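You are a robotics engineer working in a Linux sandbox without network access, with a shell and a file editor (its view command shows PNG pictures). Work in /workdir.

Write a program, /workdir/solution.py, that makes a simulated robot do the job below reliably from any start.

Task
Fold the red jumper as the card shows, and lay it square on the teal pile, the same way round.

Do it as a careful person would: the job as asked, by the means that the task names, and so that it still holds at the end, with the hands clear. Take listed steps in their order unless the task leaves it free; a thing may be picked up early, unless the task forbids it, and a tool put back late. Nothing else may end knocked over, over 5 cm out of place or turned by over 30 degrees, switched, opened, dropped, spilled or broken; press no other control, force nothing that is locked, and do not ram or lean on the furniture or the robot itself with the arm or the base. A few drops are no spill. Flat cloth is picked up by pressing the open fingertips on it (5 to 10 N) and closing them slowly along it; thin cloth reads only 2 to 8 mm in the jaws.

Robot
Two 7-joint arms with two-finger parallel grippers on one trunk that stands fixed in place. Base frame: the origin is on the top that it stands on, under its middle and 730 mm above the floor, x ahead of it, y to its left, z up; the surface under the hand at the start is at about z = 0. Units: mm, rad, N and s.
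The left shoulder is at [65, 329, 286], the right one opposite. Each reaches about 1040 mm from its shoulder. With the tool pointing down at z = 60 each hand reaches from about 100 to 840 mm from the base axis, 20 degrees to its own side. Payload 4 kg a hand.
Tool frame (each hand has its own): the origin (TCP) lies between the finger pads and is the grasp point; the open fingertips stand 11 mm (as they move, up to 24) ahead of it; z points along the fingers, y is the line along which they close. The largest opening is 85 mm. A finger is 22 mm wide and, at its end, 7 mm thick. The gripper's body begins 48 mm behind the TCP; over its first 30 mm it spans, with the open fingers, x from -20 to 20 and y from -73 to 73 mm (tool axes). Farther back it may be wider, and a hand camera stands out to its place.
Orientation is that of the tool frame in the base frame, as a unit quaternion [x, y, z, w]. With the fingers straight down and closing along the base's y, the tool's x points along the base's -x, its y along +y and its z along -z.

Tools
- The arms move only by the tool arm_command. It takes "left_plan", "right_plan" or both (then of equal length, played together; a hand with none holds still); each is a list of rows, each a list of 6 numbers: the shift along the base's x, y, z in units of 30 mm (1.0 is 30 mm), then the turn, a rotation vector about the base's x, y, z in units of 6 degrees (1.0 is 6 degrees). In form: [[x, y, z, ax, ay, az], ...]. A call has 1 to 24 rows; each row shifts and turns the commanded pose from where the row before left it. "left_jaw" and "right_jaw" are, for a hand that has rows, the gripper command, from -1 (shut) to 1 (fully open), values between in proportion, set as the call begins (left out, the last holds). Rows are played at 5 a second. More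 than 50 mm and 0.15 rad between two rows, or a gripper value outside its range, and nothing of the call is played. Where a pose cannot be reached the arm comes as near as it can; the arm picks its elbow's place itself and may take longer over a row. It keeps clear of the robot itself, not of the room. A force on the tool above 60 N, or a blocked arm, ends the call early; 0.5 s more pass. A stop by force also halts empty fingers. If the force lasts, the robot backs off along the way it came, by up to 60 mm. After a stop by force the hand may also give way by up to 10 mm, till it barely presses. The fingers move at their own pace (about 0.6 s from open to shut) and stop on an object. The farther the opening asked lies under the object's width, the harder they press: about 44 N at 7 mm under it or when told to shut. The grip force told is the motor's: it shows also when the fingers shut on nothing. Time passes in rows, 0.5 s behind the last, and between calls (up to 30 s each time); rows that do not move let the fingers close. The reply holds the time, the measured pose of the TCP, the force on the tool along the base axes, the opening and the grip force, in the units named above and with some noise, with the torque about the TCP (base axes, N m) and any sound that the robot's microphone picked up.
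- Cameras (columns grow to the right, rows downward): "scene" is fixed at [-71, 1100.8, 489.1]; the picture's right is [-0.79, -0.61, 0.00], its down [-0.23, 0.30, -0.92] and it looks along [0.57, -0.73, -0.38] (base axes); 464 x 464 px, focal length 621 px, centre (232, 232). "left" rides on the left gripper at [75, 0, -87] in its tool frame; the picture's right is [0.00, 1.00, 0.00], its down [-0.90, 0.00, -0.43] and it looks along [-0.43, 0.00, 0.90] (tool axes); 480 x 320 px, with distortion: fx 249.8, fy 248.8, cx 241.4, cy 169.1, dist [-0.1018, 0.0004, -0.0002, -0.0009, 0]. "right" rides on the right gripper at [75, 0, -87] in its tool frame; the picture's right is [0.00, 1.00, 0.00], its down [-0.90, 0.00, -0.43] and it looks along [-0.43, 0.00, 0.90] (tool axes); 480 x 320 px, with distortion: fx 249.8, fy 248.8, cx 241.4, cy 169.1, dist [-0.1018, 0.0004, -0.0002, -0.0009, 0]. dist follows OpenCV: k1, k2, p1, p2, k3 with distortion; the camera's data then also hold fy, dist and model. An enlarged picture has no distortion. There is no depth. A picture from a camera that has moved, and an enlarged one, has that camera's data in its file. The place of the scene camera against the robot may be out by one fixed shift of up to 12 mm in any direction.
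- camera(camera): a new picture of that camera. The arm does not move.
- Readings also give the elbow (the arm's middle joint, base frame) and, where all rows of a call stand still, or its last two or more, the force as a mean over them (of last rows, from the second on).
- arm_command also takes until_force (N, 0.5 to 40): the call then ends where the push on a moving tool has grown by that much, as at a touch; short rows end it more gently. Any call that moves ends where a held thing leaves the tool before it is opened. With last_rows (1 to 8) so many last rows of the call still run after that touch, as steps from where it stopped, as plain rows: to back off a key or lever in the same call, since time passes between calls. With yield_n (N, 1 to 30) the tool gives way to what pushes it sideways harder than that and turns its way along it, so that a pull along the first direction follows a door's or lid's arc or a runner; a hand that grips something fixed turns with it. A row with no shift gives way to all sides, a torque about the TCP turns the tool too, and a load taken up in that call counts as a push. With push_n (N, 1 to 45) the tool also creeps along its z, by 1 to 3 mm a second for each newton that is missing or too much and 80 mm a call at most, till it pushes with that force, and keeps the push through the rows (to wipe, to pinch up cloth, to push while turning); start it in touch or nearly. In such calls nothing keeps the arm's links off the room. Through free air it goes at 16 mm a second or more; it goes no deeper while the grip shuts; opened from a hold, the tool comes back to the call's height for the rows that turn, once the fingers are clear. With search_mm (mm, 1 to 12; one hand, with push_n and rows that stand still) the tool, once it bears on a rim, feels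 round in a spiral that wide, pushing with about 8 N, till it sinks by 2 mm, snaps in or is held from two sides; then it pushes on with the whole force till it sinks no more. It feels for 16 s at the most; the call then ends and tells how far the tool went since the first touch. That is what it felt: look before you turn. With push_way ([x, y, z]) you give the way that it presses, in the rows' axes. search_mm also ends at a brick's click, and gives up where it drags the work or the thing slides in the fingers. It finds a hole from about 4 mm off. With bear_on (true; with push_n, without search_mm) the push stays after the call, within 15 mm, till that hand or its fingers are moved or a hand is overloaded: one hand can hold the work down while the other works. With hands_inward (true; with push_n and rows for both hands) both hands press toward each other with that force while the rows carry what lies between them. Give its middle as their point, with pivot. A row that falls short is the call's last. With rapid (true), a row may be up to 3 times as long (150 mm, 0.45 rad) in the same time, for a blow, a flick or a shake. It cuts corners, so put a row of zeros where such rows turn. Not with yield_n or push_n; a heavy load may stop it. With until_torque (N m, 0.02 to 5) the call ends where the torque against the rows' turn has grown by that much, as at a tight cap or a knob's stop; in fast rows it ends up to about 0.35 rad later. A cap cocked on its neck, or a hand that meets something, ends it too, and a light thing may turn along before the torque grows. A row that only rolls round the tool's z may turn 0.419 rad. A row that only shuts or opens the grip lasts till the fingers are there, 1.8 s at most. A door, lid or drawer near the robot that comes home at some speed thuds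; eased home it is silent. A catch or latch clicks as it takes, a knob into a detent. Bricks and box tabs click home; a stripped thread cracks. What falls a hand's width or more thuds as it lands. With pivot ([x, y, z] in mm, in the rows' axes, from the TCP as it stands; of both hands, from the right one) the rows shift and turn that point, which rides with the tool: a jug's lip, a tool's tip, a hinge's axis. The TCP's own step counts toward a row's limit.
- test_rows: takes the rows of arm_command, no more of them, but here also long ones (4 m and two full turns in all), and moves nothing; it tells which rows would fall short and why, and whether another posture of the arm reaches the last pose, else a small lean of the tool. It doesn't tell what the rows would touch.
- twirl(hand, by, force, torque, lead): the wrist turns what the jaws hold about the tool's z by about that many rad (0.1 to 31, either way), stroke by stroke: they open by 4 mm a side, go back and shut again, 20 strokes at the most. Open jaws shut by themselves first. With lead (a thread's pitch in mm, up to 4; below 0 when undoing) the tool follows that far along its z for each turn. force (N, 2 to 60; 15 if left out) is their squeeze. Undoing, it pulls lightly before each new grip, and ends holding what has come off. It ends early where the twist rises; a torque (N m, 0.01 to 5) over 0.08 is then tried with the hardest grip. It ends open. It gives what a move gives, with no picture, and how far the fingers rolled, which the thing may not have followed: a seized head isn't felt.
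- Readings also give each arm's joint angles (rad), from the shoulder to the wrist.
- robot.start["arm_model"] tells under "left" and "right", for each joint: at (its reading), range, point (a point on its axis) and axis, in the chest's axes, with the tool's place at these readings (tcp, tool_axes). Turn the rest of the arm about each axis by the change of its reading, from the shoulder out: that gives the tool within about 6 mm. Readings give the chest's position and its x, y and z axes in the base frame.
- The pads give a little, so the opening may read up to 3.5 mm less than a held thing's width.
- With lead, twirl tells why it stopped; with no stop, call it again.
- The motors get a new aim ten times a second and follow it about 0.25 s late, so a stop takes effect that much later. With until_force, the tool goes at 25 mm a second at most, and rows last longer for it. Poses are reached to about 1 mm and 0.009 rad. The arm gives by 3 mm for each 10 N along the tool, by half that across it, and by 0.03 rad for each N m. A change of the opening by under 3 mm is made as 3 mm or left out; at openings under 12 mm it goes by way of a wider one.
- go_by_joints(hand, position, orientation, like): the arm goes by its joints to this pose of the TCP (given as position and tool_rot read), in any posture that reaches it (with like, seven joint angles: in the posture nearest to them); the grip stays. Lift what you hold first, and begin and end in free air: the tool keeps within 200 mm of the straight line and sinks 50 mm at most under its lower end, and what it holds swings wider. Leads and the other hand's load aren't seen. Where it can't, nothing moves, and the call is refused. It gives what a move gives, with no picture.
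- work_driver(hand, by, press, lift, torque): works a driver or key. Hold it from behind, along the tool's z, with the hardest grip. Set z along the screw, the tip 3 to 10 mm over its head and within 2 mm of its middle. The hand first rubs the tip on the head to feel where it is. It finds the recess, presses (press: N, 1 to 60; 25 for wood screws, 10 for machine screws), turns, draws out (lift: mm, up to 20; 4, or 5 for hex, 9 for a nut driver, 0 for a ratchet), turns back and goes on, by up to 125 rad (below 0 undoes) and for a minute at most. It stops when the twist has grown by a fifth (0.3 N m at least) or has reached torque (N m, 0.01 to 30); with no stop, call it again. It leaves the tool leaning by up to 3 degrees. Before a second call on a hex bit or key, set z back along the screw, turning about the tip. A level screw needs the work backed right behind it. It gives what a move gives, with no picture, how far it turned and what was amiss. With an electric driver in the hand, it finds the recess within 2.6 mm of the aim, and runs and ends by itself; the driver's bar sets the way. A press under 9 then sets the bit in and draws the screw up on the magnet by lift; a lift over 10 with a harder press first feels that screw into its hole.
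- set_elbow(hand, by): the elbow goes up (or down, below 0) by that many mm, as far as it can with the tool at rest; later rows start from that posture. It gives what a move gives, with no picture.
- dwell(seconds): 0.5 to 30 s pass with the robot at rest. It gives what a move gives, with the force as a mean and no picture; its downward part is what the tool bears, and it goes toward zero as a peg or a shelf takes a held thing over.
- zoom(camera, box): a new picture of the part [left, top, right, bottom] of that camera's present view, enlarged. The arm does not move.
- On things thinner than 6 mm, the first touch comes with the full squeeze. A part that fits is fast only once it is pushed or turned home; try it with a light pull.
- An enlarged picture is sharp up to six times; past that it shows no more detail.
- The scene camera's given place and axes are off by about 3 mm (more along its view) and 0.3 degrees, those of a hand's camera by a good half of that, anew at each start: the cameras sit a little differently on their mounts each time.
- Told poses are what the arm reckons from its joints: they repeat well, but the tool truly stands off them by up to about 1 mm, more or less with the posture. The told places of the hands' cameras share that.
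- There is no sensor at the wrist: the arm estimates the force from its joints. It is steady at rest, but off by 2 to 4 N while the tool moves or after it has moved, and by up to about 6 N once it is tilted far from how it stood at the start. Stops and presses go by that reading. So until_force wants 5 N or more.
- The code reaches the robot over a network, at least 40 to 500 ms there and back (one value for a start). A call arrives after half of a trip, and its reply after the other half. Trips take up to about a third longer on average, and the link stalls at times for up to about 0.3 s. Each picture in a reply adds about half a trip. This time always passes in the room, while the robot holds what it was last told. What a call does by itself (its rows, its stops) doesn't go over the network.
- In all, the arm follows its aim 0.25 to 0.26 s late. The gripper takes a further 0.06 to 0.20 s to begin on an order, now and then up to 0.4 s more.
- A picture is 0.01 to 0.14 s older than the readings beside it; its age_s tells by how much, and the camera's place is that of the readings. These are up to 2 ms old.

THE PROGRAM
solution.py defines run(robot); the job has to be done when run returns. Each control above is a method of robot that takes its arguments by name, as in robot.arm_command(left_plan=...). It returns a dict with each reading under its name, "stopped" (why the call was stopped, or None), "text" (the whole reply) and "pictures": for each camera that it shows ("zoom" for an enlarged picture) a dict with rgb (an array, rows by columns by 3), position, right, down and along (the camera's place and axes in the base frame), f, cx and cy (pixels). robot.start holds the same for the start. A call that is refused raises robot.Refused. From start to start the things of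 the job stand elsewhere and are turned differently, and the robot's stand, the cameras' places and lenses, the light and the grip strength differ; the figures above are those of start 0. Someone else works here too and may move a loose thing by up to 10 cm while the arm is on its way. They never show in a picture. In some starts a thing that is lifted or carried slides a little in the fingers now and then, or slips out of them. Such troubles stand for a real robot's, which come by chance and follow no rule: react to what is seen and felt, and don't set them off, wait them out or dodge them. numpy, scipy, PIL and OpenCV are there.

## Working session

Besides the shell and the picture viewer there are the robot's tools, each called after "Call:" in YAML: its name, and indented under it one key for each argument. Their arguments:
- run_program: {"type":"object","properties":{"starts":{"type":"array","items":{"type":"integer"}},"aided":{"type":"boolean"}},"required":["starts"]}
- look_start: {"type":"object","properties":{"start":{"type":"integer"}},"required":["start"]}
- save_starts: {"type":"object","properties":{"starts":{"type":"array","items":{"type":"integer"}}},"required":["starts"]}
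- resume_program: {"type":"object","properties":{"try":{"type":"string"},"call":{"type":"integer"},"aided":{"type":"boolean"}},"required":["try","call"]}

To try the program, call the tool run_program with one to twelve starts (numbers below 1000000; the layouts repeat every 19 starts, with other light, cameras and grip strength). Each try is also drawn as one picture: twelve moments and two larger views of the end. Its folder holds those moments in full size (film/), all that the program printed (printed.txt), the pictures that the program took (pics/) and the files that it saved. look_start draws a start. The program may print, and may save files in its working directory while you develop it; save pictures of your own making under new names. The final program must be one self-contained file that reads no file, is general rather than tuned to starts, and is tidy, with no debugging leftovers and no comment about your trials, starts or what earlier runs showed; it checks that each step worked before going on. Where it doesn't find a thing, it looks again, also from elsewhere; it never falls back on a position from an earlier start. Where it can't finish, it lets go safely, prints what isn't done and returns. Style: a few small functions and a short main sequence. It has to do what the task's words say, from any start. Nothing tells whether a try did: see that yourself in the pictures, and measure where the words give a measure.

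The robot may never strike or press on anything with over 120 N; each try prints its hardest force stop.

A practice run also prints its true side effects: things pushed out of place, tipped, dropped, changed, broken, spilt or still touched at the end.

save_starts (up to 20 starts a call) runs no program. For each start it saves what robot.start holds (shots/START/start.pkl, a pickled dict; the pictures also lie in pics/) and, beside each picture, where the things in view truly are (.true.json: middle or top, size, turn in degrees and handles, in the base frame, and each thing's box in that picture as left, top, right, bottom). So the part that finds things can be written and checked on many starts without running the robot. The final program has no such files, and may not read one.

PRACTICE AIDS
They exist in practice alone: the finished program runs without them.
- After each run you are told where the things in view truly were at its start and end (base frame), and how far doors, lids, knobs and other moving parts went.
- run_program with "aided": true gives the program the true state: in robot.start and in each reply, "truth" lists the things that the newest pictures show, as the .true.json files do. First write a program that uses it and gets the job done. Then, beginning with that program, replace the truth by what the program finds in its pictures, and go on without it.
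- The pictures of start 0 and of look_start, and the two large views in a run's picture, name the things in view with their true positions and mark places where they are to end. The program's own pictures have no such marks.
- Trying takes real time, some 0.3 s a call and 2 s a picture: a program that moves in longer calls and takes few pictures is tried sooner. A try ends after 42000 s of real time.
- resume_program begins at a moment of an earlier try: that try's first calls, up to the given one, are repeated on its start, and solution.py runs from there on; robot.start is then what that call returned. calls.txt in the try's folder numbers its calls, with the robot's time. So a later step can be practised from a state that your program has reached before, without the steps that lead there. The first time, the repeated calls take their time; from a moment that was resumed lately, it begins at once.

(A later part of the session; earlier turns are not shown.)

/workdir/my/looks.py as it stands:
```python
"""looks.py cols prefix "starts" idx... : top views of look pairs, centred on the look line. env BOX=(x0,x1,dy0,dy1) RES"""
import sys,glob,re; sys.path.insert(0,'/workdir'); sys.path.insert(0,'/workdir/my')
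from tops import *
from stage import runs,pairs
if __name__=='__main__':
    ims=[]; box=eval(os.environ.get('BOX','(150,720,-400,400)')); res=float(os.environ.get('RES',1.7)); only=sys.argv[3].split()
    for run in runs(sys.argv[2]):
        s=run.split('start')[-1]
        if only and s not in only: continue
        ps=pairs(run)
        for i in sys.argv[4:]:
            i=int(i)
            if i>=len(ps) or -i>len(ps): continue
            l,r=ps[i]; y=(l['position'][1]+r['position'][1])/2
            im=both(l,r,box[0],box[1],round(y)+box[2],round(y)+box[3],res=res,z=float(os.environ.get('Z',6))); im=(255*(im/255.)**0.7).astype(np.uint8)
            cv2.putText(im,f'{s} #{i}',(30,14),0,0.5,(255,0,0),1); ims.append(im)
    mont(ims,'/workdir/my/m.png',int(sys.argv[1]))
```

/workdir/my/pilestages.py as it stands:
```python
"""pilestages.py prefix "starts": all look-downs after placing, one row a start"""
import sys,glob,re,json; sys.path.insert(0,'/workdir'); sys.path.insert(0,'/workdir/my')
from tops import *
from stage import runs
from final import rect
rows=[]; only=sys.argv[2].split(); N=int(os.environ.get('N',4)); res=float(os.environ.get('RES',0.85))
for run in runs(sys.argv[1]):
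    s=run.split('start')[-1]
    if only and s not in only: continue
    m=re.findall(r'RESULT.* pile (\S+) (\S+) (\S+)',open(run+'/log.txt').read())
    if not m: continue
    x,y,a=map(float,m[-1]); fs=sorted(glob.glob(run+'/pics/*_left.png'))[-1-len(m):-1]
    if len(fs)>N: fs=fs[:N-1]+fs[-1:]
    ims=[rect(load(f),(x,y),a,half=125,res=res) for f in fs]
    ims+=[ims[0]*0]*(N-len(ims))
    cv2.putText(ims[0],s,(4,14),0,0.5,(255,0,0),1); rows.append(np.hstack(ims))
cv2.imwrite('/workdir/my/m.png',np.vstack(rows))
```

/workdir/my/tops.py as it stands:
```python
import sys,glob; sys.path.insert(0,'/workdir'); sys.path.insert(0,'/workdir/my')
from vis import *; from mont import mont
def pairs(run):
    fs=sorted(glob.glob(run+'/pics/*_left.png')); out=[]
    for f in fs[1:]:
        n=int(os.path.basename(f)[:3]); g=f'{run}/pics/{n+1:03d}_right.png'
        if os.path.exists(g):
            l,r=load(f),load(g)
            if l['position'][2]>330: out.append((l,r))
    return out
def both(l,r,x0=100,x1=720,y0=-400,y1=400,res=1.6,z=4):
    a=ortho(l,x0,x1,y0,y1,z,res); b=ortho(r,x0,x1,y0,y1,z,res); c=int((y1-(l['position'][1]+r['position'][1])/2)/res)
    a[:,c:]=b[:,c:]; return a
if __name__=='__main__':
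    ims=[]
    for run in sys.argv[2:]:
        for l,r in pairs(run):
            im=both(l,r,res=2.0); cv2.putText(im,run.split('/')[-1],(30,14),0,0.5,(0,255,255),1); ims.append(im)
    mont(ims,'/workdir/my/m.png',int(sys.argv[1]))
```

Call:
run_program:
  starts: [919,938,957,976,923,914,928,930,941,937,931,944]
  aided: true

```text
start 919: the program ran to its end; ended at 531 s after 255 calls; force stops 0; side effects: pressed on ledge with the arm or base; picture: runs/035_start919/film.png
truly, at the start (base frame, mm): red jumper middle [355.0, 73.0, 24.0], its own corners (two of the hem, then the upper outer ends) [[355.0, 171.0, 5.0], [455.0, -1.0, 3.0], [386.0, 34.0, 9.0], [302.0, 60.0, 3.0]], the middle of its top edge [417.0, 106.0, 1.0], 20% lying open; folding card middle [459.0, 474.0, 133.0], turned -92.0 degrees; folded teal jumper middle [186.0, 491.0, 38.0], turned -83.0 degrees; folded teal jumper middle [189.0, 505.0, 13.0], turned -85.0 degrees
truly, at the end (base frame, mm): red jumper middle [409.0, -30.0, 11.0], its own corners (two of the hem, then the upper outer ends) [[366.0, 318.0, 16.0], [386.0, -294.0, 7.0], [409.0, -177.0, 1.0], [392.0, 106.0, 9.0]], the middle of its top edge [381.0, -54.0, 18.0], 45% lying open; folded teal jumper middle [186.0, 491.0, 38.0], turned -83.0 degrees; folded teal jumper middle [189.0, 505.0, 13.0], turned -85.0 degrees; folding card middle [465.0, 474.0, 133.0], turned -90.0 degrees
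The jumper is not folded onto the pile: the step 'spread' did not work

start 938: the program ran to its end; ended at 510 s after 262 calls; force stops 0; side effects: none; picture: runs/035_start938/film.png
truly, at the start (base frame, mm): red jumper middle [355.0, 73.0, 24.0], its own corners (two of the hem, then the upper outer ends) [[355.0, 170.0, 5.0], [455.0, -1.0, 3.0], [386.0, 34.0, 9.0], [302.0, 60.0, 3.0]], the middle of its top edge [417.0, 105.0, 1.0], 20% lying open; folding card middle [459.0, 474.0, 133.0], turned -92.0 degrees; folded teal jumper middle [186.0, 491.0, 38.0], turned -83.0 degrees
truly, at the end (base frame, mm): red jumper middle [384.0, -6.0, 10.0], its own corners (two of the hem, then the upper outer ends) [[369.0, 317.0, 28.0], [370.0, -303.0, 7.0], [348.0, -161.0, 1.0], [337.0, 147.0, 6.0]], the middle of its top edge [379.0, -12.0, 2.0], 49% lying open; folded teal jumper middle [186.0, 491.0, 38.0], turned -83.0 degrees; folded teal jumper middle [189.0, 504.0, 13.0], turned -85.0 degrees; folding card middle [462.0, 474.0, 133.0], turned -91.0 degrees
The jumper is not folded onto the pile: the step 'spread' did not work

start 957: the program ran to its end; ended at 170 s after 82 calls; force stops 0; side effects: none; picture: runs/035_start957/film.png
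truly, at the start (base frame, mm): red jumper middle [355.0, 73.0, 24.0], its own corners (two of the hem, then the upper outer ends) [[355.0, 171.0, 5.0], [455.0, -1.0, 3.0], [386.0, 34.0, 9.0], [302.0, 60.0, 3.0]], the middle of its top edge [417.0, 106.0, 1.0], 20% lying open; folding card middle [459.0, 474.0, 133.0], turned -92.0 degrees; folded teal jumper middle [186.0, 491.0, 38.0], turned -83.0 degrees; folded teal jumper middle [189.0, 505.0, 13.0], turned -85.0 degrees
truly, at the end (base frame, mm): red jumper middle [374.0, -42.0, 5.0], its own corners (two of the hem, then the upper outer ends) [[319.0, 321.0, 18.0], [363.0, -277.0, 13.0], [275.0, -210.0, 1.0], [263.0, 97.0, 1.0]], the middle of its top edge [216.0, -58.0, 2.0], 80% lying open; folding card middle [466.0, 473.0, 133.0], turned -90.0 degrees; folded teal jumper middle [186.0, 491.0, 38.0], turned -83.0 degrees
The jumper is not folded onto the pile: a move ended 79 mm short (out of reach)

start 976: the program ran to its end; ended at 246 s after 128 calls; force stops 0; side effects: none; picture: runs/035_start976/film.png
truly, at the start (base frame, mm): red jumper middle [355.0, 73.0, 24.0], its own corners (two of the hem, then the upper outer ends) [[355.0, 171.0, 5.0], [455.0, -1.0, 3.0], [386.0, 34.0, 9.0], [302.0, 60.0, 3.0]], the middle of its top edge [417.0, 106.0, 1.0], 20% lying open; folding card middle [459.0, 474.0, 133.0], turned -92.0 degrees; folded teal jumper middle [186.0, 491.0, 38.0], turned -83.0 degrees; folded teal jumper middle [189.0, 505.0, 13.0], turned -85.0 degrees
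truly, at the end (base frame, mm): red jumper middle [379.0, 10.0, 5.0], its own corners (two of the hem, then the upper outer ends) [[319.0, 316.0, 9.0], [369.0, -246.0, 9.0], [274.0, -152.0, 1.0], [268.0, 151.0, 1.0]], the middle of its top edge [220.0, 3.0, 2.0], 81% lying open; folded teal jumper middle [186.0, 491.0, 38.0], turned -83.0 degrees; folded teal jumper middle [189.0, 505.0, 13.0], turned -85.0 degrees; folding card middle [465.0, 474.0, 133.0], turned -90.0 degrees
The jumper is not folded onto the pile: the step 'spread' did not work

start 923: the program ran to its end; ended at 362 s after 157 calls; force stops 0; side effects: none; picture: runs/035_start923/film.png
truly, at the start (base frame, mm): red jumper middle [429.0, -15.0, 24.0], its own corners (two of the hem, then the upper outer ends) [[421.0, 83.0, 5.0], [534.0, -79.0, 3.0], [462.0, -51.0, 9.0], [377.0, -32.0, 3.0]], the middle of its top edge [488.0, 23.0, 1.0], 20% lying open; folding card middle [607.0, 362.0, 133.0], turned -89.0 degrees; folded teal jumper middle [336.0, 388.0, 38.0], turned -93.0 degrees; folded teal jumper middle [344.0, 396.0, 13.0], turned -95.0 degrees
truly, at the end (base frame, mm): red jumper middle [311.0, 397.0, 66.0], its own corners (two of the hem, then the upper outer ends) [[287.0, 343.0, 67.0], [302.0, 396.0, 70.0], [372.0, 364.0, 56.0], [368.0, 440.0, 65.0]], the middle of its top edge [423.0, 393.0, 53.0], 21% lying open; folded teal jumper middle [336.0, 388.0, 38.0], turned -93.0 degrees; folded teal jumper middle [344.0, 396.0, 13.0], turned -95.0 degrees; folding card middle [607.0, 362.0, 133.0], turned -89.0 degrees

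start 914: the program ran to its end; ended at 382 s after 183 calls; force stops 0; side effects: none; picture: runs/035_start914/film.png
truly, at the start (base frame, mm): red jumper middle [384.0, -31.0, 24.0], its own corners (two of the hem, then the upper outer ends) [[404.0, 64.0, 5.0], [466.0, -124.0, 3.0], [405.0, -76.0, 9.0], [329.0, -33.0, 3.0]], the middle of its top edge [451.0, -12.0, 1.0], 20% lying open; folding card middle [554.0, 309.0, 133.0], turned -90.0 degrees
truly, at the end (base frame, mm): red jumper middle [257.0, 430.0, 66.0], its own corners (two of the hem, then the upper outer ends) [[198.0, 402.0, 69.0], [236.0, 448.0, 67.0], [296.0, 376.0, 64.0], [294.0, 449.0, 60.0]], the middle of its top edge [351.0, 382.0, 57.0], 21% lying open; folded teal jumper middle [273.0, 418.0, 38.0], turned -115.0 degrees; folded teal jumper middle [277.0, 421.0, 13.0], turned -118.0 degrees; folding card middle [554.0, 309.0, 133.0], turned -90.0 degrees

start 928: the program ran to its end; ended at 341 s after 154 calls; force stops 0; side effects: none; picture: runs/035_start928/film.png
truly, at the start (base frame, mm): red jumper middle [496.0, 22.0, 24.0], its own corners (two of the hem, then the upper outer ends) [[505.0, 120.0, 5.0], [588.0, -60.0, 3.0], [522.0, -19.0, 9.0], [442.0, 15.0, 3.0]], the middle of its top edge [560.0, 49.0, 1.0], 20% lying open
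truly, at the end (base frame, mm): red jumper middle [309.0, 449.0, 65.0], its own corners (two of the hem, then the upper outer ends) [[268.0, 401.0, 66.0], [291.0, 438.0, 72.0], [366.0, 423.0, 59.0], [361.0, 493.0, 59.0]], the middle of its top edge [409.0, 448.0, 58.0], 23% lying open; folded teal jumper middle [335.0, 446.0, 38.0], turned -91.0 degrees; folded teal jumper middle [342.0, 454.0, 13.0], turned -94.0 degrees; folding card middle [604.0, 428.0, 133.0], turned -89.0 degrees

start 930: the program ran to its end; ended at 333 s after 166 calls; force stops 0; side effects: none; picture: runs/035_start930/film.png
truly, at the start (base frame, mm): red jumper middle [409.0, 68.0, 24.0], its own corners (two of the hem, then the upper outer ends) [[436.0, 162.0, 5.0], [484.0, -30.0, 3.0], [427.0, 22.0, 9.0], [355.0, 71.0, 3.0]], the middle of its top edge [478.0, 82.0, 1.0], 20% lying open; folded teal jumper middle [285.0, 397.0, 38.0], turned -97.0 degrees; folding card middle [563.0, 459.0, 133.0], turned -89.0 degrees; folded teal jumper middle [292.0, 403.0, 13.0], turned -100.0 degrees
truly, at the end (base frame, mm): red jumper middle [261.0, 405.0, 66.0], its own corners (two of the hem, then the upper outer ends) [[220.0, 388.0, 70.0], [239.0, 402.0, 72.0], [302.0, 385.0, 65.0], [317.0, 432.0, 63.0]], the middle of its top edge [365.0, 396.0, 56.0], 22% lying open; folded teal jumper middle [285.0, 397.0, 38.0], turned -97.0 degrees; folded teal jumper middle [292.0, 403.0, 13.0], turned -100.0 degrees; folding card middle [563.0, 459.0, 133.0], turned -89.0 degrees

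start 941: the program ran to its end; ended at 500 s after 269 calls; force stops 0; side effects: none; picture: runs/035_start941/film.png
truly, at the start (base frame, mm): red jumper middle [417.0, 257.0, 24.0], its own corners (two of the hem, then the upper outer ends) [[463.0, 343.0, 5.0], [471.0, 146.0, 3.0], [426.0, 208.0, 9.0], [365.0, 270.0, 3.0]], the middle of its top edge [487.0, 257.0, 1.0], 20% lying open
truly, at the end (base frame, mm): red jumper middle [210.0, 656.0, 66.0], its own corners (two of the hem, then the upper outer ends) [[184.0, 625.0, 62.0], [199.0, 668.0, 69.0], [251.0, 584.0, 60.0], [276.0, 665.0, 63.0]], the middle of its top edge [308.0, 599.0, 51.0], 23% lying open; folded teal jumper middle [229.0, 645.0, 38.0], turned -123.0 degrees; folded teal jumper middle [236.0, 647.0, 13.0], turned -125.0 degrees; folding card middle [510.0, 670.0, 133.0], turned -90.0 degrees

start 937: the program ran to its end; ended at 397 s after 167 calls; force stops 0; side effects: none; picture: runs/035_start937/film.png
truly, at the start (base frame, mm): red jumper middle [479.0, -91.0, 24.0], its own corners (two of the hem, then the upper outer ends) [[520.0, -2.0, 5.0], [540.0, -199.0, 3.0], [491.0, -139.0, 9.0], [426.0, -80.0, 3.0]], the middle of its top edge [549.0, -86.0, 1.0], 20% lying open; crank wheel middle [580.0, 85.0, 654.0], turned -90.0 degrees; ball winder base middle [575.0, 315.0, 679.0], turned -90.0 degrees; folded teal jumper middle [331.0, 268.0, 38.0], turned -66.0 degrees; winder project board middle [620.0, 310.0, 644.0], turned -90.0 degrees; folding card middle [614.0, 325.0, 133.0], turned -89.0 degrees; folded teal jumper middle [331.0, 287.0, 13.0], turned -69.0 degrees
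truly, at the end (base frame, mm): red jumper middle [307.0, 272.0, 65.0], its own corners (two of the hem, then the upper outer ends) [[285.0, 237.0, 72.0], [303.0, 266.0, 77.0], [395.0, 212.0, 52.0], [337.0, 341.0, 61.0]], the middle of its top edge [405.0, 309.0, 61.0], 23% lying open; folded teal jumper middle [328.0, 276.0, 38.0], turned -66.0 degrees; folded teal jumper middle [328.0, 295.0, 13.0], turned -68.0 degrees; folding card middle [614.0, 325.0, 133.0], turned -89.0 degrees

start 931: the program ran to its end; ended at 391 s after 184 calls; force stops 0; side effects: none; picture: runs/035_start931/film.png
truly, at the start (base frame, mm): red jumper middle [374.0, 121.0, 24.0], its own corners (two of the hem, then the upper outer ends) [[390.0, 217.0, 5.0], [460.0, 32.0, 3.0], [397.0, 77.0, 9.0], [319.0, 117.0, 3.0]], the middle of its top edge [440.0, 143.0, 1.0], 20% lying open
truly, at the end (base frame, mm): red jumper middle [265.0, 607.0, 66.0], its own corners (two of the hem, then the upper outer ends) [[241.0, 570.0, 76.0], [231.0, 604.0, 64.0], [339.0, 588.0, 61.0], [293.0, 668.0, 61.0]], the middle of its top edge [375.0, 636.0, 52.0], 21% lying open; folded teal jumper middle [288.0, 611.0, 38.0], turned -74.0 degrees; folded teal jumper middle [289.0, 633.0, 13.0], turned -77.0 degrees; folding card middle [558.0, 605.0, 133.0], turned -88.0 degrees

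start 944: the program ran to its end; ended at 359 s after 196 calls; force stops 0; side effects: none; picture: runs/035_start944/film.png
truly, at the start (base frame, mm): red jumper middle [481.0, 312.0, 24.0], its own corners (two of the hem, then the upper outer ends) [[479.0, 409.0, 5.0], [582.0, 241.0, 3.0], [512.0, 274.0, 9.0], [428.0, 298.0, 3.0]], the middle of its top edge [542.0, 346.0, 1.0], 20% lying open; folded teal jumper middle [328.0, 644.0, 38.0], turned -90.0 degrees; folding card middle [606.0, 684.0, 133.0], turned -88.0 degrees; folded teal jumper middle [335.0, 652.0, 13.0], turned -93.0 degrees
truly, at the end (base frame, mm): red jumper middle [311.0, 649.0, 66.0], its own corners (two of the hem, then the upper outer ends) [[269.0, 617.0, 72.0], [292.0, 656.0, 77.0], [372.0, 623.0, 59.0], [369.0, 695.0, 60.0]], the middle of its top edge [414.0, 653.0, 62.0], 22% lying open; folded teal jumper middle [333.0, 650.0, 38.0], turned -87.0 degrees; folded teal jumper middle [337.0, 658.0, 13.0], turned -90.0 degrees; folding card middle [606.0, 684.0, 133.0], turned -88.0 degrees
```

```bash
cd /workdir; for s in 923 914 928 930 941 937 931 944; do echo "== $s L$((s%19))"; grep -h 'RESULT\|band\|shear from\|misfit\|Trouble\|fault [0-9i]' runs/035_start$s/log.txt | cut -c1-135 | sed 's/box .*neck/neck/'; done; grep -h FINAL runs/035_start923/log.txt | cut -c1-900
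```

```text
== 923 L11
RESULT u -91 65 v -76 88 neck [63.  12.8] z55.0 top 97.0 cz 69.0 pile 333.0 391.0 -2
RESULT u -81 80 v -75 87 neck [85.  14.6] z54.0 top 97.0 cz 69.0 pile 333.0 391.0 -2
    band 4 7 moved 0 collar 12
RESULT u -77 84 v -83 81 neck [91.4  3.9] z53.0 top 96.0 cz 68.0 pile 333.0 391.0 -2
    band 9 1 moved 0 collar -1
RESULT u -81 82 v -85 83 neck [90.4  4.8] z53.0 top 92.0 cz 66.0 pile 333.0 391.0 -2
misfit 4.655235327482586
== 914 L2
RESULT u -85 81 v -78 83 neck [75.7 -2.2] z63.0 top 100.0 cz 70.0 pile 272.0 424.0 -25
RESULT u -78 86 v -82 85 neck [89.9 -4.4] z57.0 top 96.0 cz 68.0 pile 272.0 424.0 -25
    band 10 -1 moved 0 collar -2
RESULT u -80 85 v -80 84 neck [89.  -4.8] z57.0 top 91.0 cz 66.0 pile 272.0 424.0 -25
misfit 6.337289166581485
== 928 L16
RESULT u -92 80 v -84 83 neck [ 58.6 -11.1] z57.0 top 98.0 cz 69.0 pile 323.0 450.0 2
RESULT u -90 81 v -85 81 neck [66.7 -8.3] z58.0 top 95.0 cz 68.0 pile 323.0 450.0 2
    band -13 3 moved 0 collar -3
RESULT u -70 94 v -84 87 neck [86.8 -6. ] z58.0 top 95.0 cz 67.0 pile 323.0 450.0 2
    band 10 2 moved 0 collar -2
RESULT u -75 94 v -84 86 neck [85.9 -5. ] z58.0 top 90.0 cz 65.0 pile 323.0 450.0 2
misfit 10.904079920807831
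== 930 L18
RESULT u -92 77 v -78 84 neck [58.5 -1.5] z68.0 top 97.0 cz 69.0 pile 284.0 403.0 -7
RESULT u -80 81 v -77 88 neck [84.   4.7] z56.0 top 95.0 cz 68.0 pile 284.0 403.0 -7
    band 8 5 moved 0 collar 8
RESULT u -85 80 v -78 86 neck [81.1  3.4] z56.0 top 89.0 cz 66.0 pile 284.0 403.0 -7
misfit 8.288861450765367
== 941 L10
    fold_side left fault 22.0 30:80/-111 55:88/-167 100:178/-256 160:300/-285 220:111/-147 280:108/-136 340:86/-123 ends -2 365
RESULT u -88 69 v -84 78 neck [70.4 -9.4] z55.0 top 97.0 cz 70.0 pile 228.0 650.0 -32
RESULT u -79 82 v -89 79 neck [90.1 -8.7] z54.0 top 95.0 cz 69.0 pile 228.0 650.0 -32
    shear from -7 by 22
RESULT u -77 85 v -80 88 neck [94.3  7. ] z52.0 top 95.0 cz 68.0 pile 228.0 650.0 -32
    band 10 3 moved 0 collar 9
RESULT u -76 86 v -85 84 neck [95.9  0.9] z50.0 top 94.0 cz 68.0 pile 228.0 650.0 -32
    band 12 0 moved 0 collar 2
RESULT u -80 85 v -87 83 neck [95.   0.3] z51.0 top 89.0 cz 66.0 pile 228.0 650.0 -32
misfit 6.231233418361157
== 937 L6
RESULT u -93 81 v -80 87 neck [55.8 -3.7] z57.0 top 95.0 cz 67.0 pile 330.0 275.0 24
RESULT u -85 82 v -88 88 neck [73.7 -2.9] z58.0 top 94.0 cz 67.0 pile 330.0 275.0 24
    shear from 1 by 22
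RESULT u -84 83 v -74 99 neck [73.5 11.4] z57.0 top 93.0 cz 66.0 pile 330.0 275.0 24
    band -2 5 moved 0 collar 15
RESULT u -80 84 v -82 95 neck [82.1 -1.2] z60.0 top 95.0 cz 66.0 pile 330.0 275.0 24
    band 5 2 moved 0 collar 2
RESULT u -79 85 v -83 95 neck [83.9 -2. ] z60.0 top 95.0 cz 66.0 pile 330.0 275.0 24
    band 6 1 moved 0 collar 1
RESULT u -81 85 v -82 96 neck [82.9  0.6] z61.0 top 88.0 cz 65.0 pile 330.0 275.0 24
misfit 9.584387174597907
== 931 L0
RESULT u -92 70 v -73 81 neck [63.5 -1.7] z68.0 top 95.0 cz 69.0 pile 285.0 612.0 16
RESULT u -83 81 v -77 83 neck [87.8  6.9] z53.0 top 94.0 cz 69.0 pile 285.0 612.0 16
    shear from 5 by -22
RESULT u -81 81 v -81 76 neck [87.8 -7.7] z53.0 top 94.0 cz 68.0 pile 285.0 612.0 16
    band 5 -4 moved 0 collar -9
RESULT u -80 85 v -80 80 neck [93.3 -3. ] z52.0 top 94.0 cz 68.0 pile 285.0 612.0 16
    band 10 -1 moved 0 collar -1
RESULT u -82 84 v -78 79 neck [92.6 -1.8] z52.0 top 90.0 cz 66.0 pile 285.0 612.0 16
misfit 7.935162525895876
== 944 L13
RESULT u -93 61 v -75 80 neck [54.1 -0.6] z74.0 top 99.0 cz 69.0 pile 324.0 646.0 0
RESULT u -79 83 v -81 83 neck [87.2  4.3] z58.0 top 97.0 cz 68.0 pile 324.0 646.0 0
    shear from 2 by -22
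RESULT u -79 81 v -87 78 neck [85.1 -7.7] z61.0 top 98.0 cz 68.0 pile 324.0 646.0 0
    band 7 -3 moved 0 collar -12
RESULT u -74 87 v -79 85 neck [92.2  6.3] z62.0 top 97.0 cz 68.0 pile 324.0 646.0 0
    band 12 1 moved 0 collar 3
RESULT u -78 87 v -77 84 neck [90.2  6.3] z62.0 top 94.0 cz 66.0 pile 324.0 646.0 0
misfit 8.780714003618087
    FINAL red jumper {'name': 'red jumper', 'centre': [311.0, 397.0, 66.0], 'corners': [[250.0, 474.0, 67.0], [258.0, 300.0, 57.0], [405.0, 312.0, 64.0], [407.0, 469.0, 53.0]], 'top_z': 92.0, 'own_corners': [[287.0, 343.0, 67.0], [302.0, 396.0, 70.0], [372.0, 364.0, 56.0], [368.0, 440.0, 65.0]], 'lies_open': 0.21, 'neck': [423.0, 393.0, 53.0]}
    FINAL folded teal jumper top {'name': 'folded teal jumper', 'centre': [336.0, 388.0, 38.0], 'size': [184.0, 183.0, 26.0], 'yaw': -93.0, 'tilt': 0, 'foot_top_z': [26.0, 51.0]}
    FINAL folded teal jumper {'name': 'folded teal jumper', 'centre': [344.0, 396.0, 13.0], 'size': [184.0, 183.0, 26.0], 'yaw': -95.0, 'tilt': 0, 'foot_top_z': [-1.0, 27.0]}
```

```bash
cd /workdir; N=5 RES=1.15 python3 my/pilestages.py 035 ""
```

```text
(no output)
```

View /workdir/my/m.png

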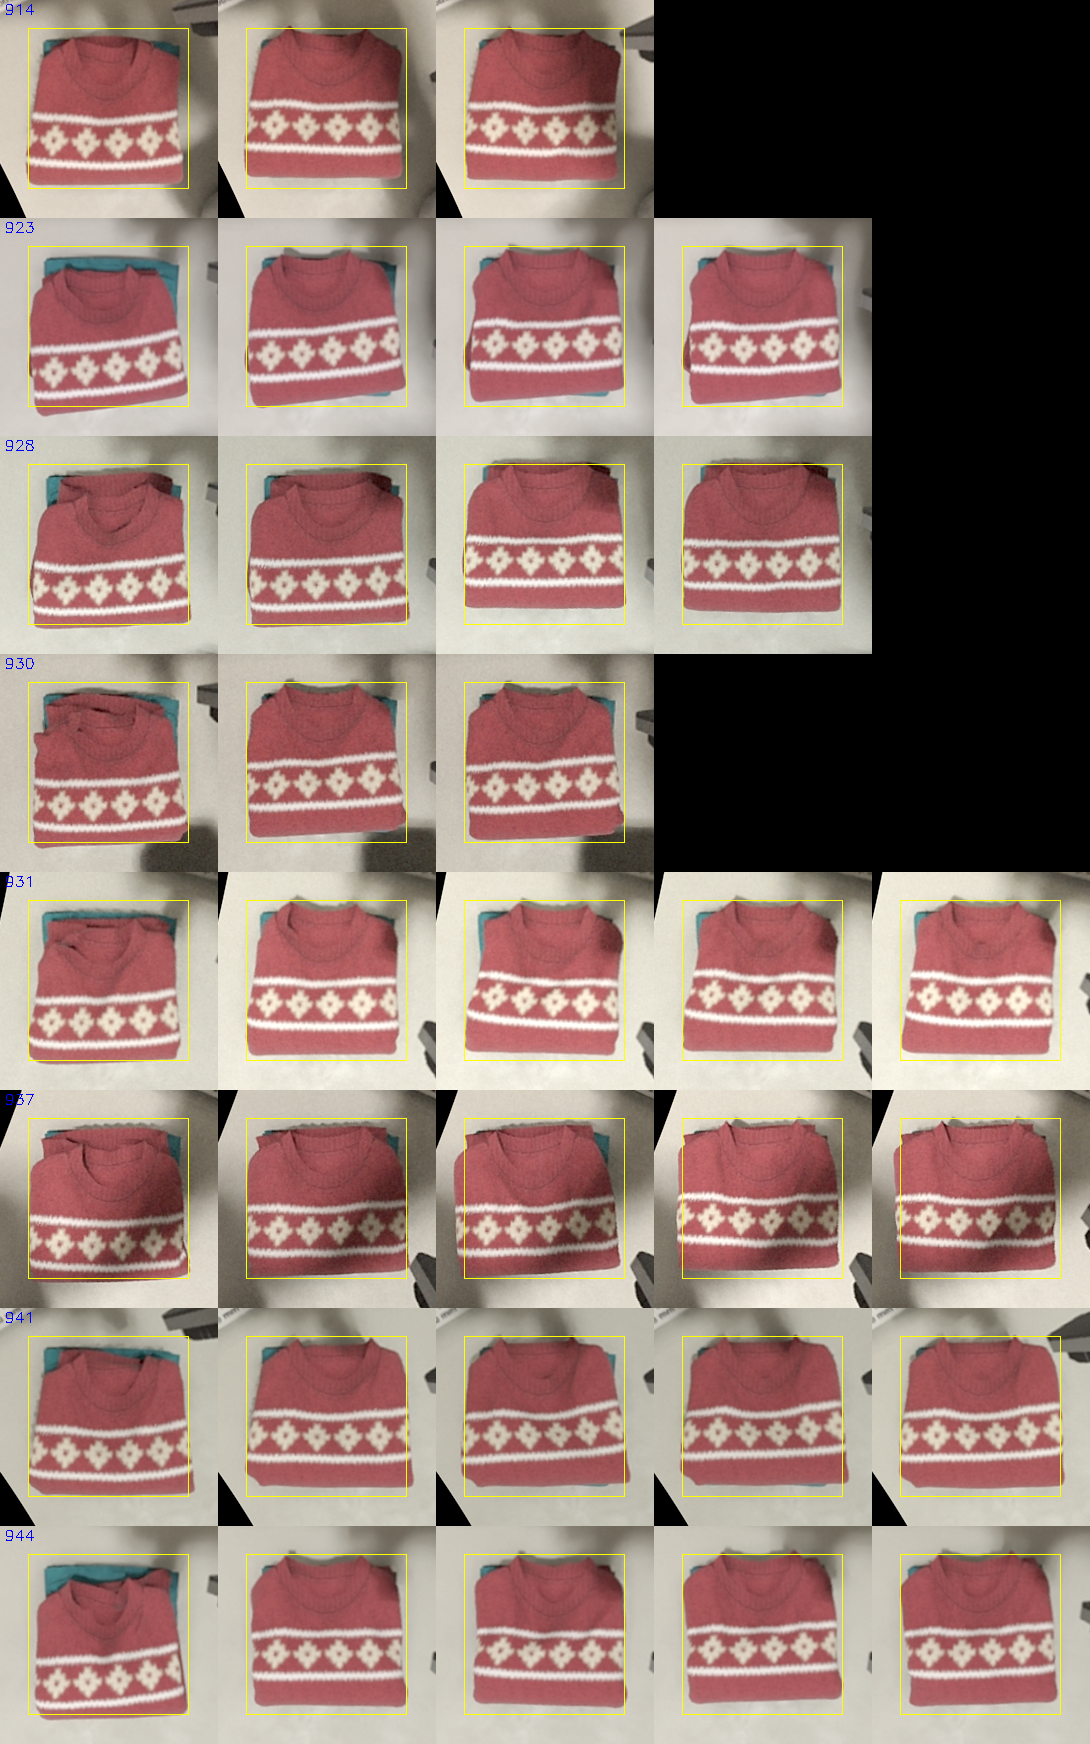

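```bash
cd /workdir; for s in 919 938 957 976; do echo "== $s"; grep -v '^      \|^variant\|heap\]\|tips\|File\|\^\^\|truth\|\[up\|slack' runs/035_start$s/log.txt | cut -c1-175 | head -38; done
```

```text
== 919
    elbow left 2 -> -12 [344. 163. 514.] cost 2 gap 220
    elbow right 2 -> -18 [337. -57. 513.] cost 2 gap 220
[down] t=63.0 real=115 l:[360, 153, 4, -92, 0, -1] F[0, -1, 13] w30.4 sw-12 r:[439, 5, 3, -40, 0, 1] F[1, -1, 7] w30.1 sw-20
[shut] t=65.0 real=193 l:[360, 153, 5, -93, 0, 0] F[-1, 2, 13] w4.5 sw-12 r:[440, 5, 3, -40, 0, 0] F[0, -1, 7] w6.4 sw-20
    elbow left -12 -> -21 [341. 338. 396.] cost 4 gap 346
    elbow right -24 -> -36 [ 342. -286.  397.] cost 4 gap 346
[drawn] t=91.7 real=1079 l:[339, 337, 12, 70, 2, 8] F[0, -1, 2] w4.0 sw-19 r:[362, -287, 13, 110, 2, -1] F[0, 1, 2] w4.0 sw-26
    elbow left -19 -> -30 [330. 291. 343.] cost 1 gap 304
[look] t=129.5 real=1253 l:[232, 120, 380, 87, 0, 6] F[-2, 2, 0] w40.3 sw0 r:[231, -140, 380, -90, 0, -6] F[0, 0, 0] w40.0 sw0
    hem [177.3  88. ] [ 175.3 -110. ] 352.7
[down] t=143.3 real=1275 l:[159, 88, 1, -90, 4, 0] F[-1, -2, 11] w34.7 sw8 r:[158, -109, 1, -76, 5, -3] F[1, 0, 4] w33.9 sw-3
    elbow right -3 -> -12 [131. -90. 333.] cost 3 gap 178
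[shut] t=147.3 real=1362 l:[177, 88, 2, -90, 4, 0] F[-3, -2, 9] w2.9 sw9 r:[176, -109, 3, -76, 5, -3] F[0, 0, 3] w2.9 sw-6
    elbow left 25 -> -21 [322.  89. 482.] cost 3 gap 201
    elbow left -24 -> -33 [467.  90. 453.] cost 2 gap 185
    elbow right -11 -> -33 [ 385. -113.  443.] cost 2 gap 185
[flipped] t=166.4 real=1806 l:[490, 90, 9, -90, 2, 0] F[-1, 0, 2] w2.9 sw-29 r:[491, -115, 9, -90, 4, 0] F[0, -1, -1] w2.9 sw-31
[look] t=194.4 real=1928 l:[230, 119, 381, 87, 1, 6] F[0, 1, 0] w40.8 sw1 r:[231, -140, 379, -90, 0, -6] F[0, 1, -2] w40.0 sw0
    spread fault inf 280:93/-131 340:331/-269 ends 240 552
    elbow left -2 -> -27 [340. 321. 386.] cost 3 gap 375
    elbow right 2 -> -24 [ 369. -310.  388.] cost 3 gap 375
    elbow right -16 -> -33 [ 341. -300.  349.] cost 1 gap 315
[down] t=229.0 real=2028 l:[339, 322, 3, 90, 2, 10] F[0, 0, 5] w29.6 sw-28 r:[370, -309, 6, 90, 7, -7] F[-3, 0, 10] w30.4 sw-35
[shut] t=231.0 real=2085 l:[340, 322, 4, 90, 2, 10] F[1, 0, 4] w4.5 sw-28 r:[370, -310, 5, 90, 7, -8] F[-1, 0, 11] w4.8 sw-35
    elbow left 13 -> -12 [330. 335. 439.] cost 4 gap 531
   REFUSED go_by_joints it found no way there; nothing moved
    elbow got 13
    elbow right 13 -> -12 [ 331. -327.  439.] cost 4 gap 531
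   REFUSED go_by_joints it found no way there; nothing moved
    elbow got 13
    elbow left 16 -> -12 [340. 335. 397.] cost 8 gap 517
   REFUSED go_by_joints it found no way there; nothing moved
    elbow got 16
    elbow right 17 -> -15 [ 341. -330.  396.] cost 8 gap 517
   REFUSED go_by_joints it found no way there; nothing moved
    elbow got 15
   TROUBLE arm_command stopped in row 1 (right hand): the arm was blocked (upper arm on something outside); the commanded pose is now the measured one [] [([339.4, 334.0, 38.0
[drawn] t=265.4 real=3017 l:[340, 336, 14, 70, 1, 5] F[0, -1, 1] w4.5 sw8 r:[353, -341, 23, 110, 3, -6] F[1, -2, -1] w4.5 sw33
== 938
    elbow right 1 -> -12 [ 264. -125.  515.] cost 1 gap 503
    elbow left 2 -> -12 [342. 172. 511.] cost 2 gap 220
    elbow right 1 -> -18 [380. -45. 514.] cost 2 gap 220
[down] t=62.8 real=71 l:[359, 155, 3, -92, 0, 0] F[1, 0, 12] w30.4 sw-12 r:[439, 3, 3, -39, 0, 0] F[1, 1, 7] w29.6 sw-16
[shut] t=65.0 real=151 l:[359, 155, 4, -92, 0, 0] F[1, -1, 9] w4.0 sw-12 r:[439, 3, 3, -39, 0, 0] F[0, 1, 7] w7.2 sw-16
    elbow left -12 -> -21 [342. 336. 396.] cost 5 gap 346
    elbow right -18 -> -36 [ 342. -287.  396.] cost 5 gap 346
[drawn] t=90.5 real=920 l:[335, 337, 12, 70, 1, 10] F[1, -1, 2] w3.2 sw-21 r:[361, -287, 12, 110, 3, -1] F[-2, 2, 2] w4.4 sw-25
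    elbow left -21 -> -33 [330. 279. 341.] cost 1 gap 282
[look] t=125.5 real=1085 l:[227, 120, 380, 87, 0, 6] F[2, -1, 0] w39.5 sw1 r:[227, -140, 379, -89, 0, -6] F[-2, 0, 2] w40.1 sw-2
    hem [171.3  96. ] [ 175.3 -110. ] 350.7
[down] t=138.5 real=1103 l:[155, 95, 1, -90, 4, 1] F[2, -1, 4] w33.6 sw5 r:[159, -110, 1, -76, 4, -4] F[-2, -2, 4] w34.0 sw1
[shut] t=140.0 real=1137 l:[171, 96, 2, -90, 4, 0] F[0, -1, 8] w2.5 sw5 r:[176, -108, 2, -75, 5, -3] F[-5, -1, 4] w2.9 sw-1
    elbow right -1 -> -18 [149. -95. 333.] cost 21 gap 188
    elbow left 18 -> -21 [320. 101. 483.] cost 3 gap 211
    elbow left -25 -> -33 [393. 102. 446.] cost 1 gap 197
[flipped] t=158.2 real=1601 l:[487, 102, 9, -90, 4, 0] F[2, 0, 1] w2.5 sw-29 r:[488, -109, 9, -90, 5, 0] F[-3, -2, 2] w2.5 sw-30
[look] t=183.2 real=1718 l:[228, 120, 380, 87, 1, 6] F[1, 0, 0] w40.5 sw1 r:[226, -140, 380, -89, 0, -6] F[-2, 0, 1] w39.5 sw0
    spread fault inf 280:148/-139 340:331/-269 ends 232 538
    elbow left -2 -> -27 [327. 322. 386.] cost 4 gap 370
    elbow right 2 -> -24 [ 371. -301.  388.] cost 4 gap 370
    elbow right -15 -> -33 [ 339. -290.  349.] cost 1 gap 297
[down] t=217.7 real=1837 l:[329, 321, 4, 90, 1, 11] F[3, -3, 10] w28.9 sw-29 r:[373, -303, 7, 90, 8, -7] F[-4, 0, 12] w31.2 sw-33
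[shut] t=219.8 real=1906 l:[329, 321, 5, 90, 0, 11] F[4, -2, 9] w4.8 sw-30 r:[375, -304, 7, 90, 8, -8] F[-3, -1, 14] w5.1 sw-33
    elbow left 12 -> -12 [330. 334. 439.] cost 4 gap 532
   REFUSED go_by_joints it found no way there; nothing moved
    elbow got 12
    elbow right 13 -> -12 [ 330. -331.  439.] cost 4 gap 532
   REFUSED go_by_joints it found no way there; nothing moved
    elbow got 13
    elbow left 16 -> -15 [341. 336. 396.] cost 7 gap 502
   REFUSED go_by_joints it found no way there; nothing moved
    elbow got 16
    elbow right 16 -> -15 [ 342. -333.  395.] cost 7 gap 502
   REFUSED go_by_joints it found no way there; nothing moved
    elbow got 16
[drawn] t=249.5 real=2764 l:[335, 337, 11, 70, 1, 10] F[2, -1, 0] w4.0 sw8 r:[362, -332, 12, 110, 6, -9] F[-2, 2, 2] w4.4 sw49
    elbow right 49 -> 63 [ 329. -278.  340.] cost 45 gap 557
== 957
    elbow right 1 -> -12 [268. -84. 513.] cost 1 gap 516
    elbow left 2 -> -12 [351. 198. 513.] cost 1 gap 221
    elbow right 1 -> -15 [370. -21. 514.] cost 1 gap 221
    elbow right -12 -> -18 [441.   4. 383.] cost 0 gap 174
[down] t=63.3 real=113 l:[362, 155, 3, -92, 0, -1] F[2, 1, 8] w30.8 sw-12 r:[441, 8, 3, -40, 0, 1] F[0, 0, 8] w30.4 sw-13
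[shut] t=65.2 real=174 l:[362, 154, 5, -93, 0, -1] F[0, 1, 9] w5.3 sw-12 r:[442, 8, 4, -39, 0, 0] F[1, 0, 7] w7.1 sw-14
    elbow right -17 -> -36 [ 340. -300.  396.] cost 4 gap 394
    elbow left -9 -> -15 [329. 332. 354.] cost 3 gap 414
[drawn] t=91.0 real=872 l:[343, 337, 12, 70, 2, 6] F[2, -1, 1] w2.4 sw-15 r:[361, -301, 12, 110, 3, -1] F[0, 1, 1] w4.1 sw-25
    elbow right -25 -> -36 [ 347. -295.  345.] cost 1 gap 257
    elbow left -15 -> -33 [332. 301. 344.] cost 1 gap 257
[look] t=128.1 real=1059 l:[236, 120, 379, 88, 0, 6] F[1, 0, 0] w40.0 sw0 r:[235, -139, 380, -90, 0, -6] F[-1, 1, 1] w40.0 sw1
    hem [163.3  48. ] [ 161.3 -140. ] 338.7
[down] t=140.5 real=1089 l:[146, 48, 2, -90, 2, -7] F[1, -1, 7] w34.9 sw-3 r:[145, -140, 2, -76, 6, -9] F[-1, 0, 3] w34.0 sw-3
[shut] t=142.4 real=1132 l:[163, 48, 3, -91, 3, -7] F[3, 1, 11] w4.1 sw-3 r:[163, -140, 4, -76, 6, -9] F[-2, 1, 3] w2.7 sw-4
    elbow right -4 -> -15 [129. -87. 330.] cost 1 gap 176
    elbow left -3 -> -18 [145.  89. 332.] cost 1 gap 176
    elbow right -15 -> -33 [ 383. -145.  439.] cost 1 gap 168
[flipped] t=156.3 real=1480 l:[495, 48, 8, -90, -6, 0] F[2, -1, 0] w4.1 sw-26 r:[496, -144, 9, -90, 7, 0] F[0, 1, 1] w2.7 sw-36
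   TROUBLE arm_command None ['left hand out of reach, approached as far as the arm can: row 4 (row 4: joint 6, 7 at its end (1 is at the shoulder); short by 8.0 mm and 0.087 r
   TROUBLE arm_command None ['left hand out of reach, approached as far as the arm can: row 1 (row 1: joint 6, 7 at its end (1 is at the shoulder); short by 11.0 mm and 0.122 
Traceback (most recent call last):
<run_path>.Trouble: a move ended 79 mm short (out of reach)

== 976
    elbow right 1 -> -12 [272. -81. 514.] cost 1 gap 409
    elbow left 1 -> -12 [345. 180. 512.] cost 1 gap 224
    elbow right 1 -> -15 [382. -41. 514.] cost 1 gap 224
    elbow right -12 -> -21 [440.   4. 383.] cost 1 gap 174
[down] t=55.8 real=72 l:[360, 155, 3, -92, 0, -1] F[1, 1, 10] w30.8 sw-12 r:[440, 7, 3, -39, 0, 0] F[-3, -1, 7] w29.5 sw-18
[shut] t=57.8 real=158 l:[360, 155, 4, -92, 0, -1] F[-2, 1, 9] w4.1 sw-12 r:[441, 7, 4, -39, 0, 0] F[-3, -1, 8] w6.0 sw-18
    elbow left -15 -> -21 [342. 337. 395.] cost 5 gap 341
    elbow right -20 -> -36 [ 341. -274.  395.] cost 5 gap 341
[drawn] t=81.5 real=880 l:[338, 336, 12, 70, 2, 8] F[0, -1, -1] w3.2 sw-19 r:[362, -274, 12, 110, 0, 0] F[-2, -1, 1] w4.1 sw-27
    elbow left -19 -> -33 [329. 290. 342.] cost 1 gap 278
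[look] t=115.5 real=1031 l:[231, 120, 380, 87, 0, 6] F[0, 0, 0] w40.0 sw0 r:[231, -140, 380, -90, 0, -6] F[-1, -3, 0] w39.6 sw-1
    hem [167.3 100. ] [ 177.3 -104. ] 344.7
[down] t=129.3 real=1055 l:[150, 100, 1, 73, 4, 2] F[0, -1, 3] w34.0 sw-1 r:[159, -104, 1, 90, 4, -2] F[-1, -2, 3] w34.0 sw10
[shut] t=130.7 real=1090 l:[167, 99, 2, 73, 5, 2] F[-1, -1, 3] w2.4 sw-2 r:[178, -103, 2, 90, 4, -1] F[-1, 0, 3] w2.4 sw9
    elbow left -2 -> -15 [139.  90. 333.] cost 46 gap 188
    elbow right 26 -> -18 [346. -97. 499.] cost 3 gap 206
    elbow left -24 -> -30 [382. 110. 442.] cost 1 gap 194
    elbow right -21 -> -33 [457. -97. 452.] cost 1 gap 194
[flipped] t=149.0 real=1515 l:[490, 112, 8, 90, 4, 0] F[1, -2, 0] w2.0 sw-29 r:[491, -98, 9, 90, 3, 0] F[-1, 0, 0] w2.0 sw-32
[look] t=173.6 real=1627 l:[231, 120, 380, 87, 0, 6] F[0, -1, -1] w40.5 sw1 r:[231, -141, 380, -90, 0, -6] F[-2, -2, -3] w40.0 sw1
    spread fault 27.0 220:56/-35 280:197/-153 340:333/-273 ends 220 546
<run_path>.Trouble: the jumper lies too near to the wall or the card
[look] t=207.1 real=1656 l:[231, 119, 380, 87, 0, 6] F[0, -2, 1] w40.5 sw0 r:[232, -139, 381, -90, 0, -6] F[-1, -1, -1] w40.0 sw1
    spread fault 29.0 220:54/-33 280:194/-152 340:333/-272 ends 220 546
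<run_path>.Trouble: the jumper lies too near to the wall or the card
[look] t=241.7 real=1686 l:[231, 120, 381, 87, 0, 6] F[2, -1, -1] w40.5 sw1 r:[231, -139, 381, -90, 0, -6] F[-2, -2, 0] w40.0 sw0
    spread fault 28.0 220:54/-35 280:195/-153 340:329/-272 ends 220 546
Traceback (most recent call last):
<run_path>.Trouble: the step 'spread' did not work
```

```bash
cd /workdir; BOX="(80,640,-420,420)" RES=2 python3 my/looks.py 3 035 "919 938 957 976" 0 1 2
```

```text
(no output)
```

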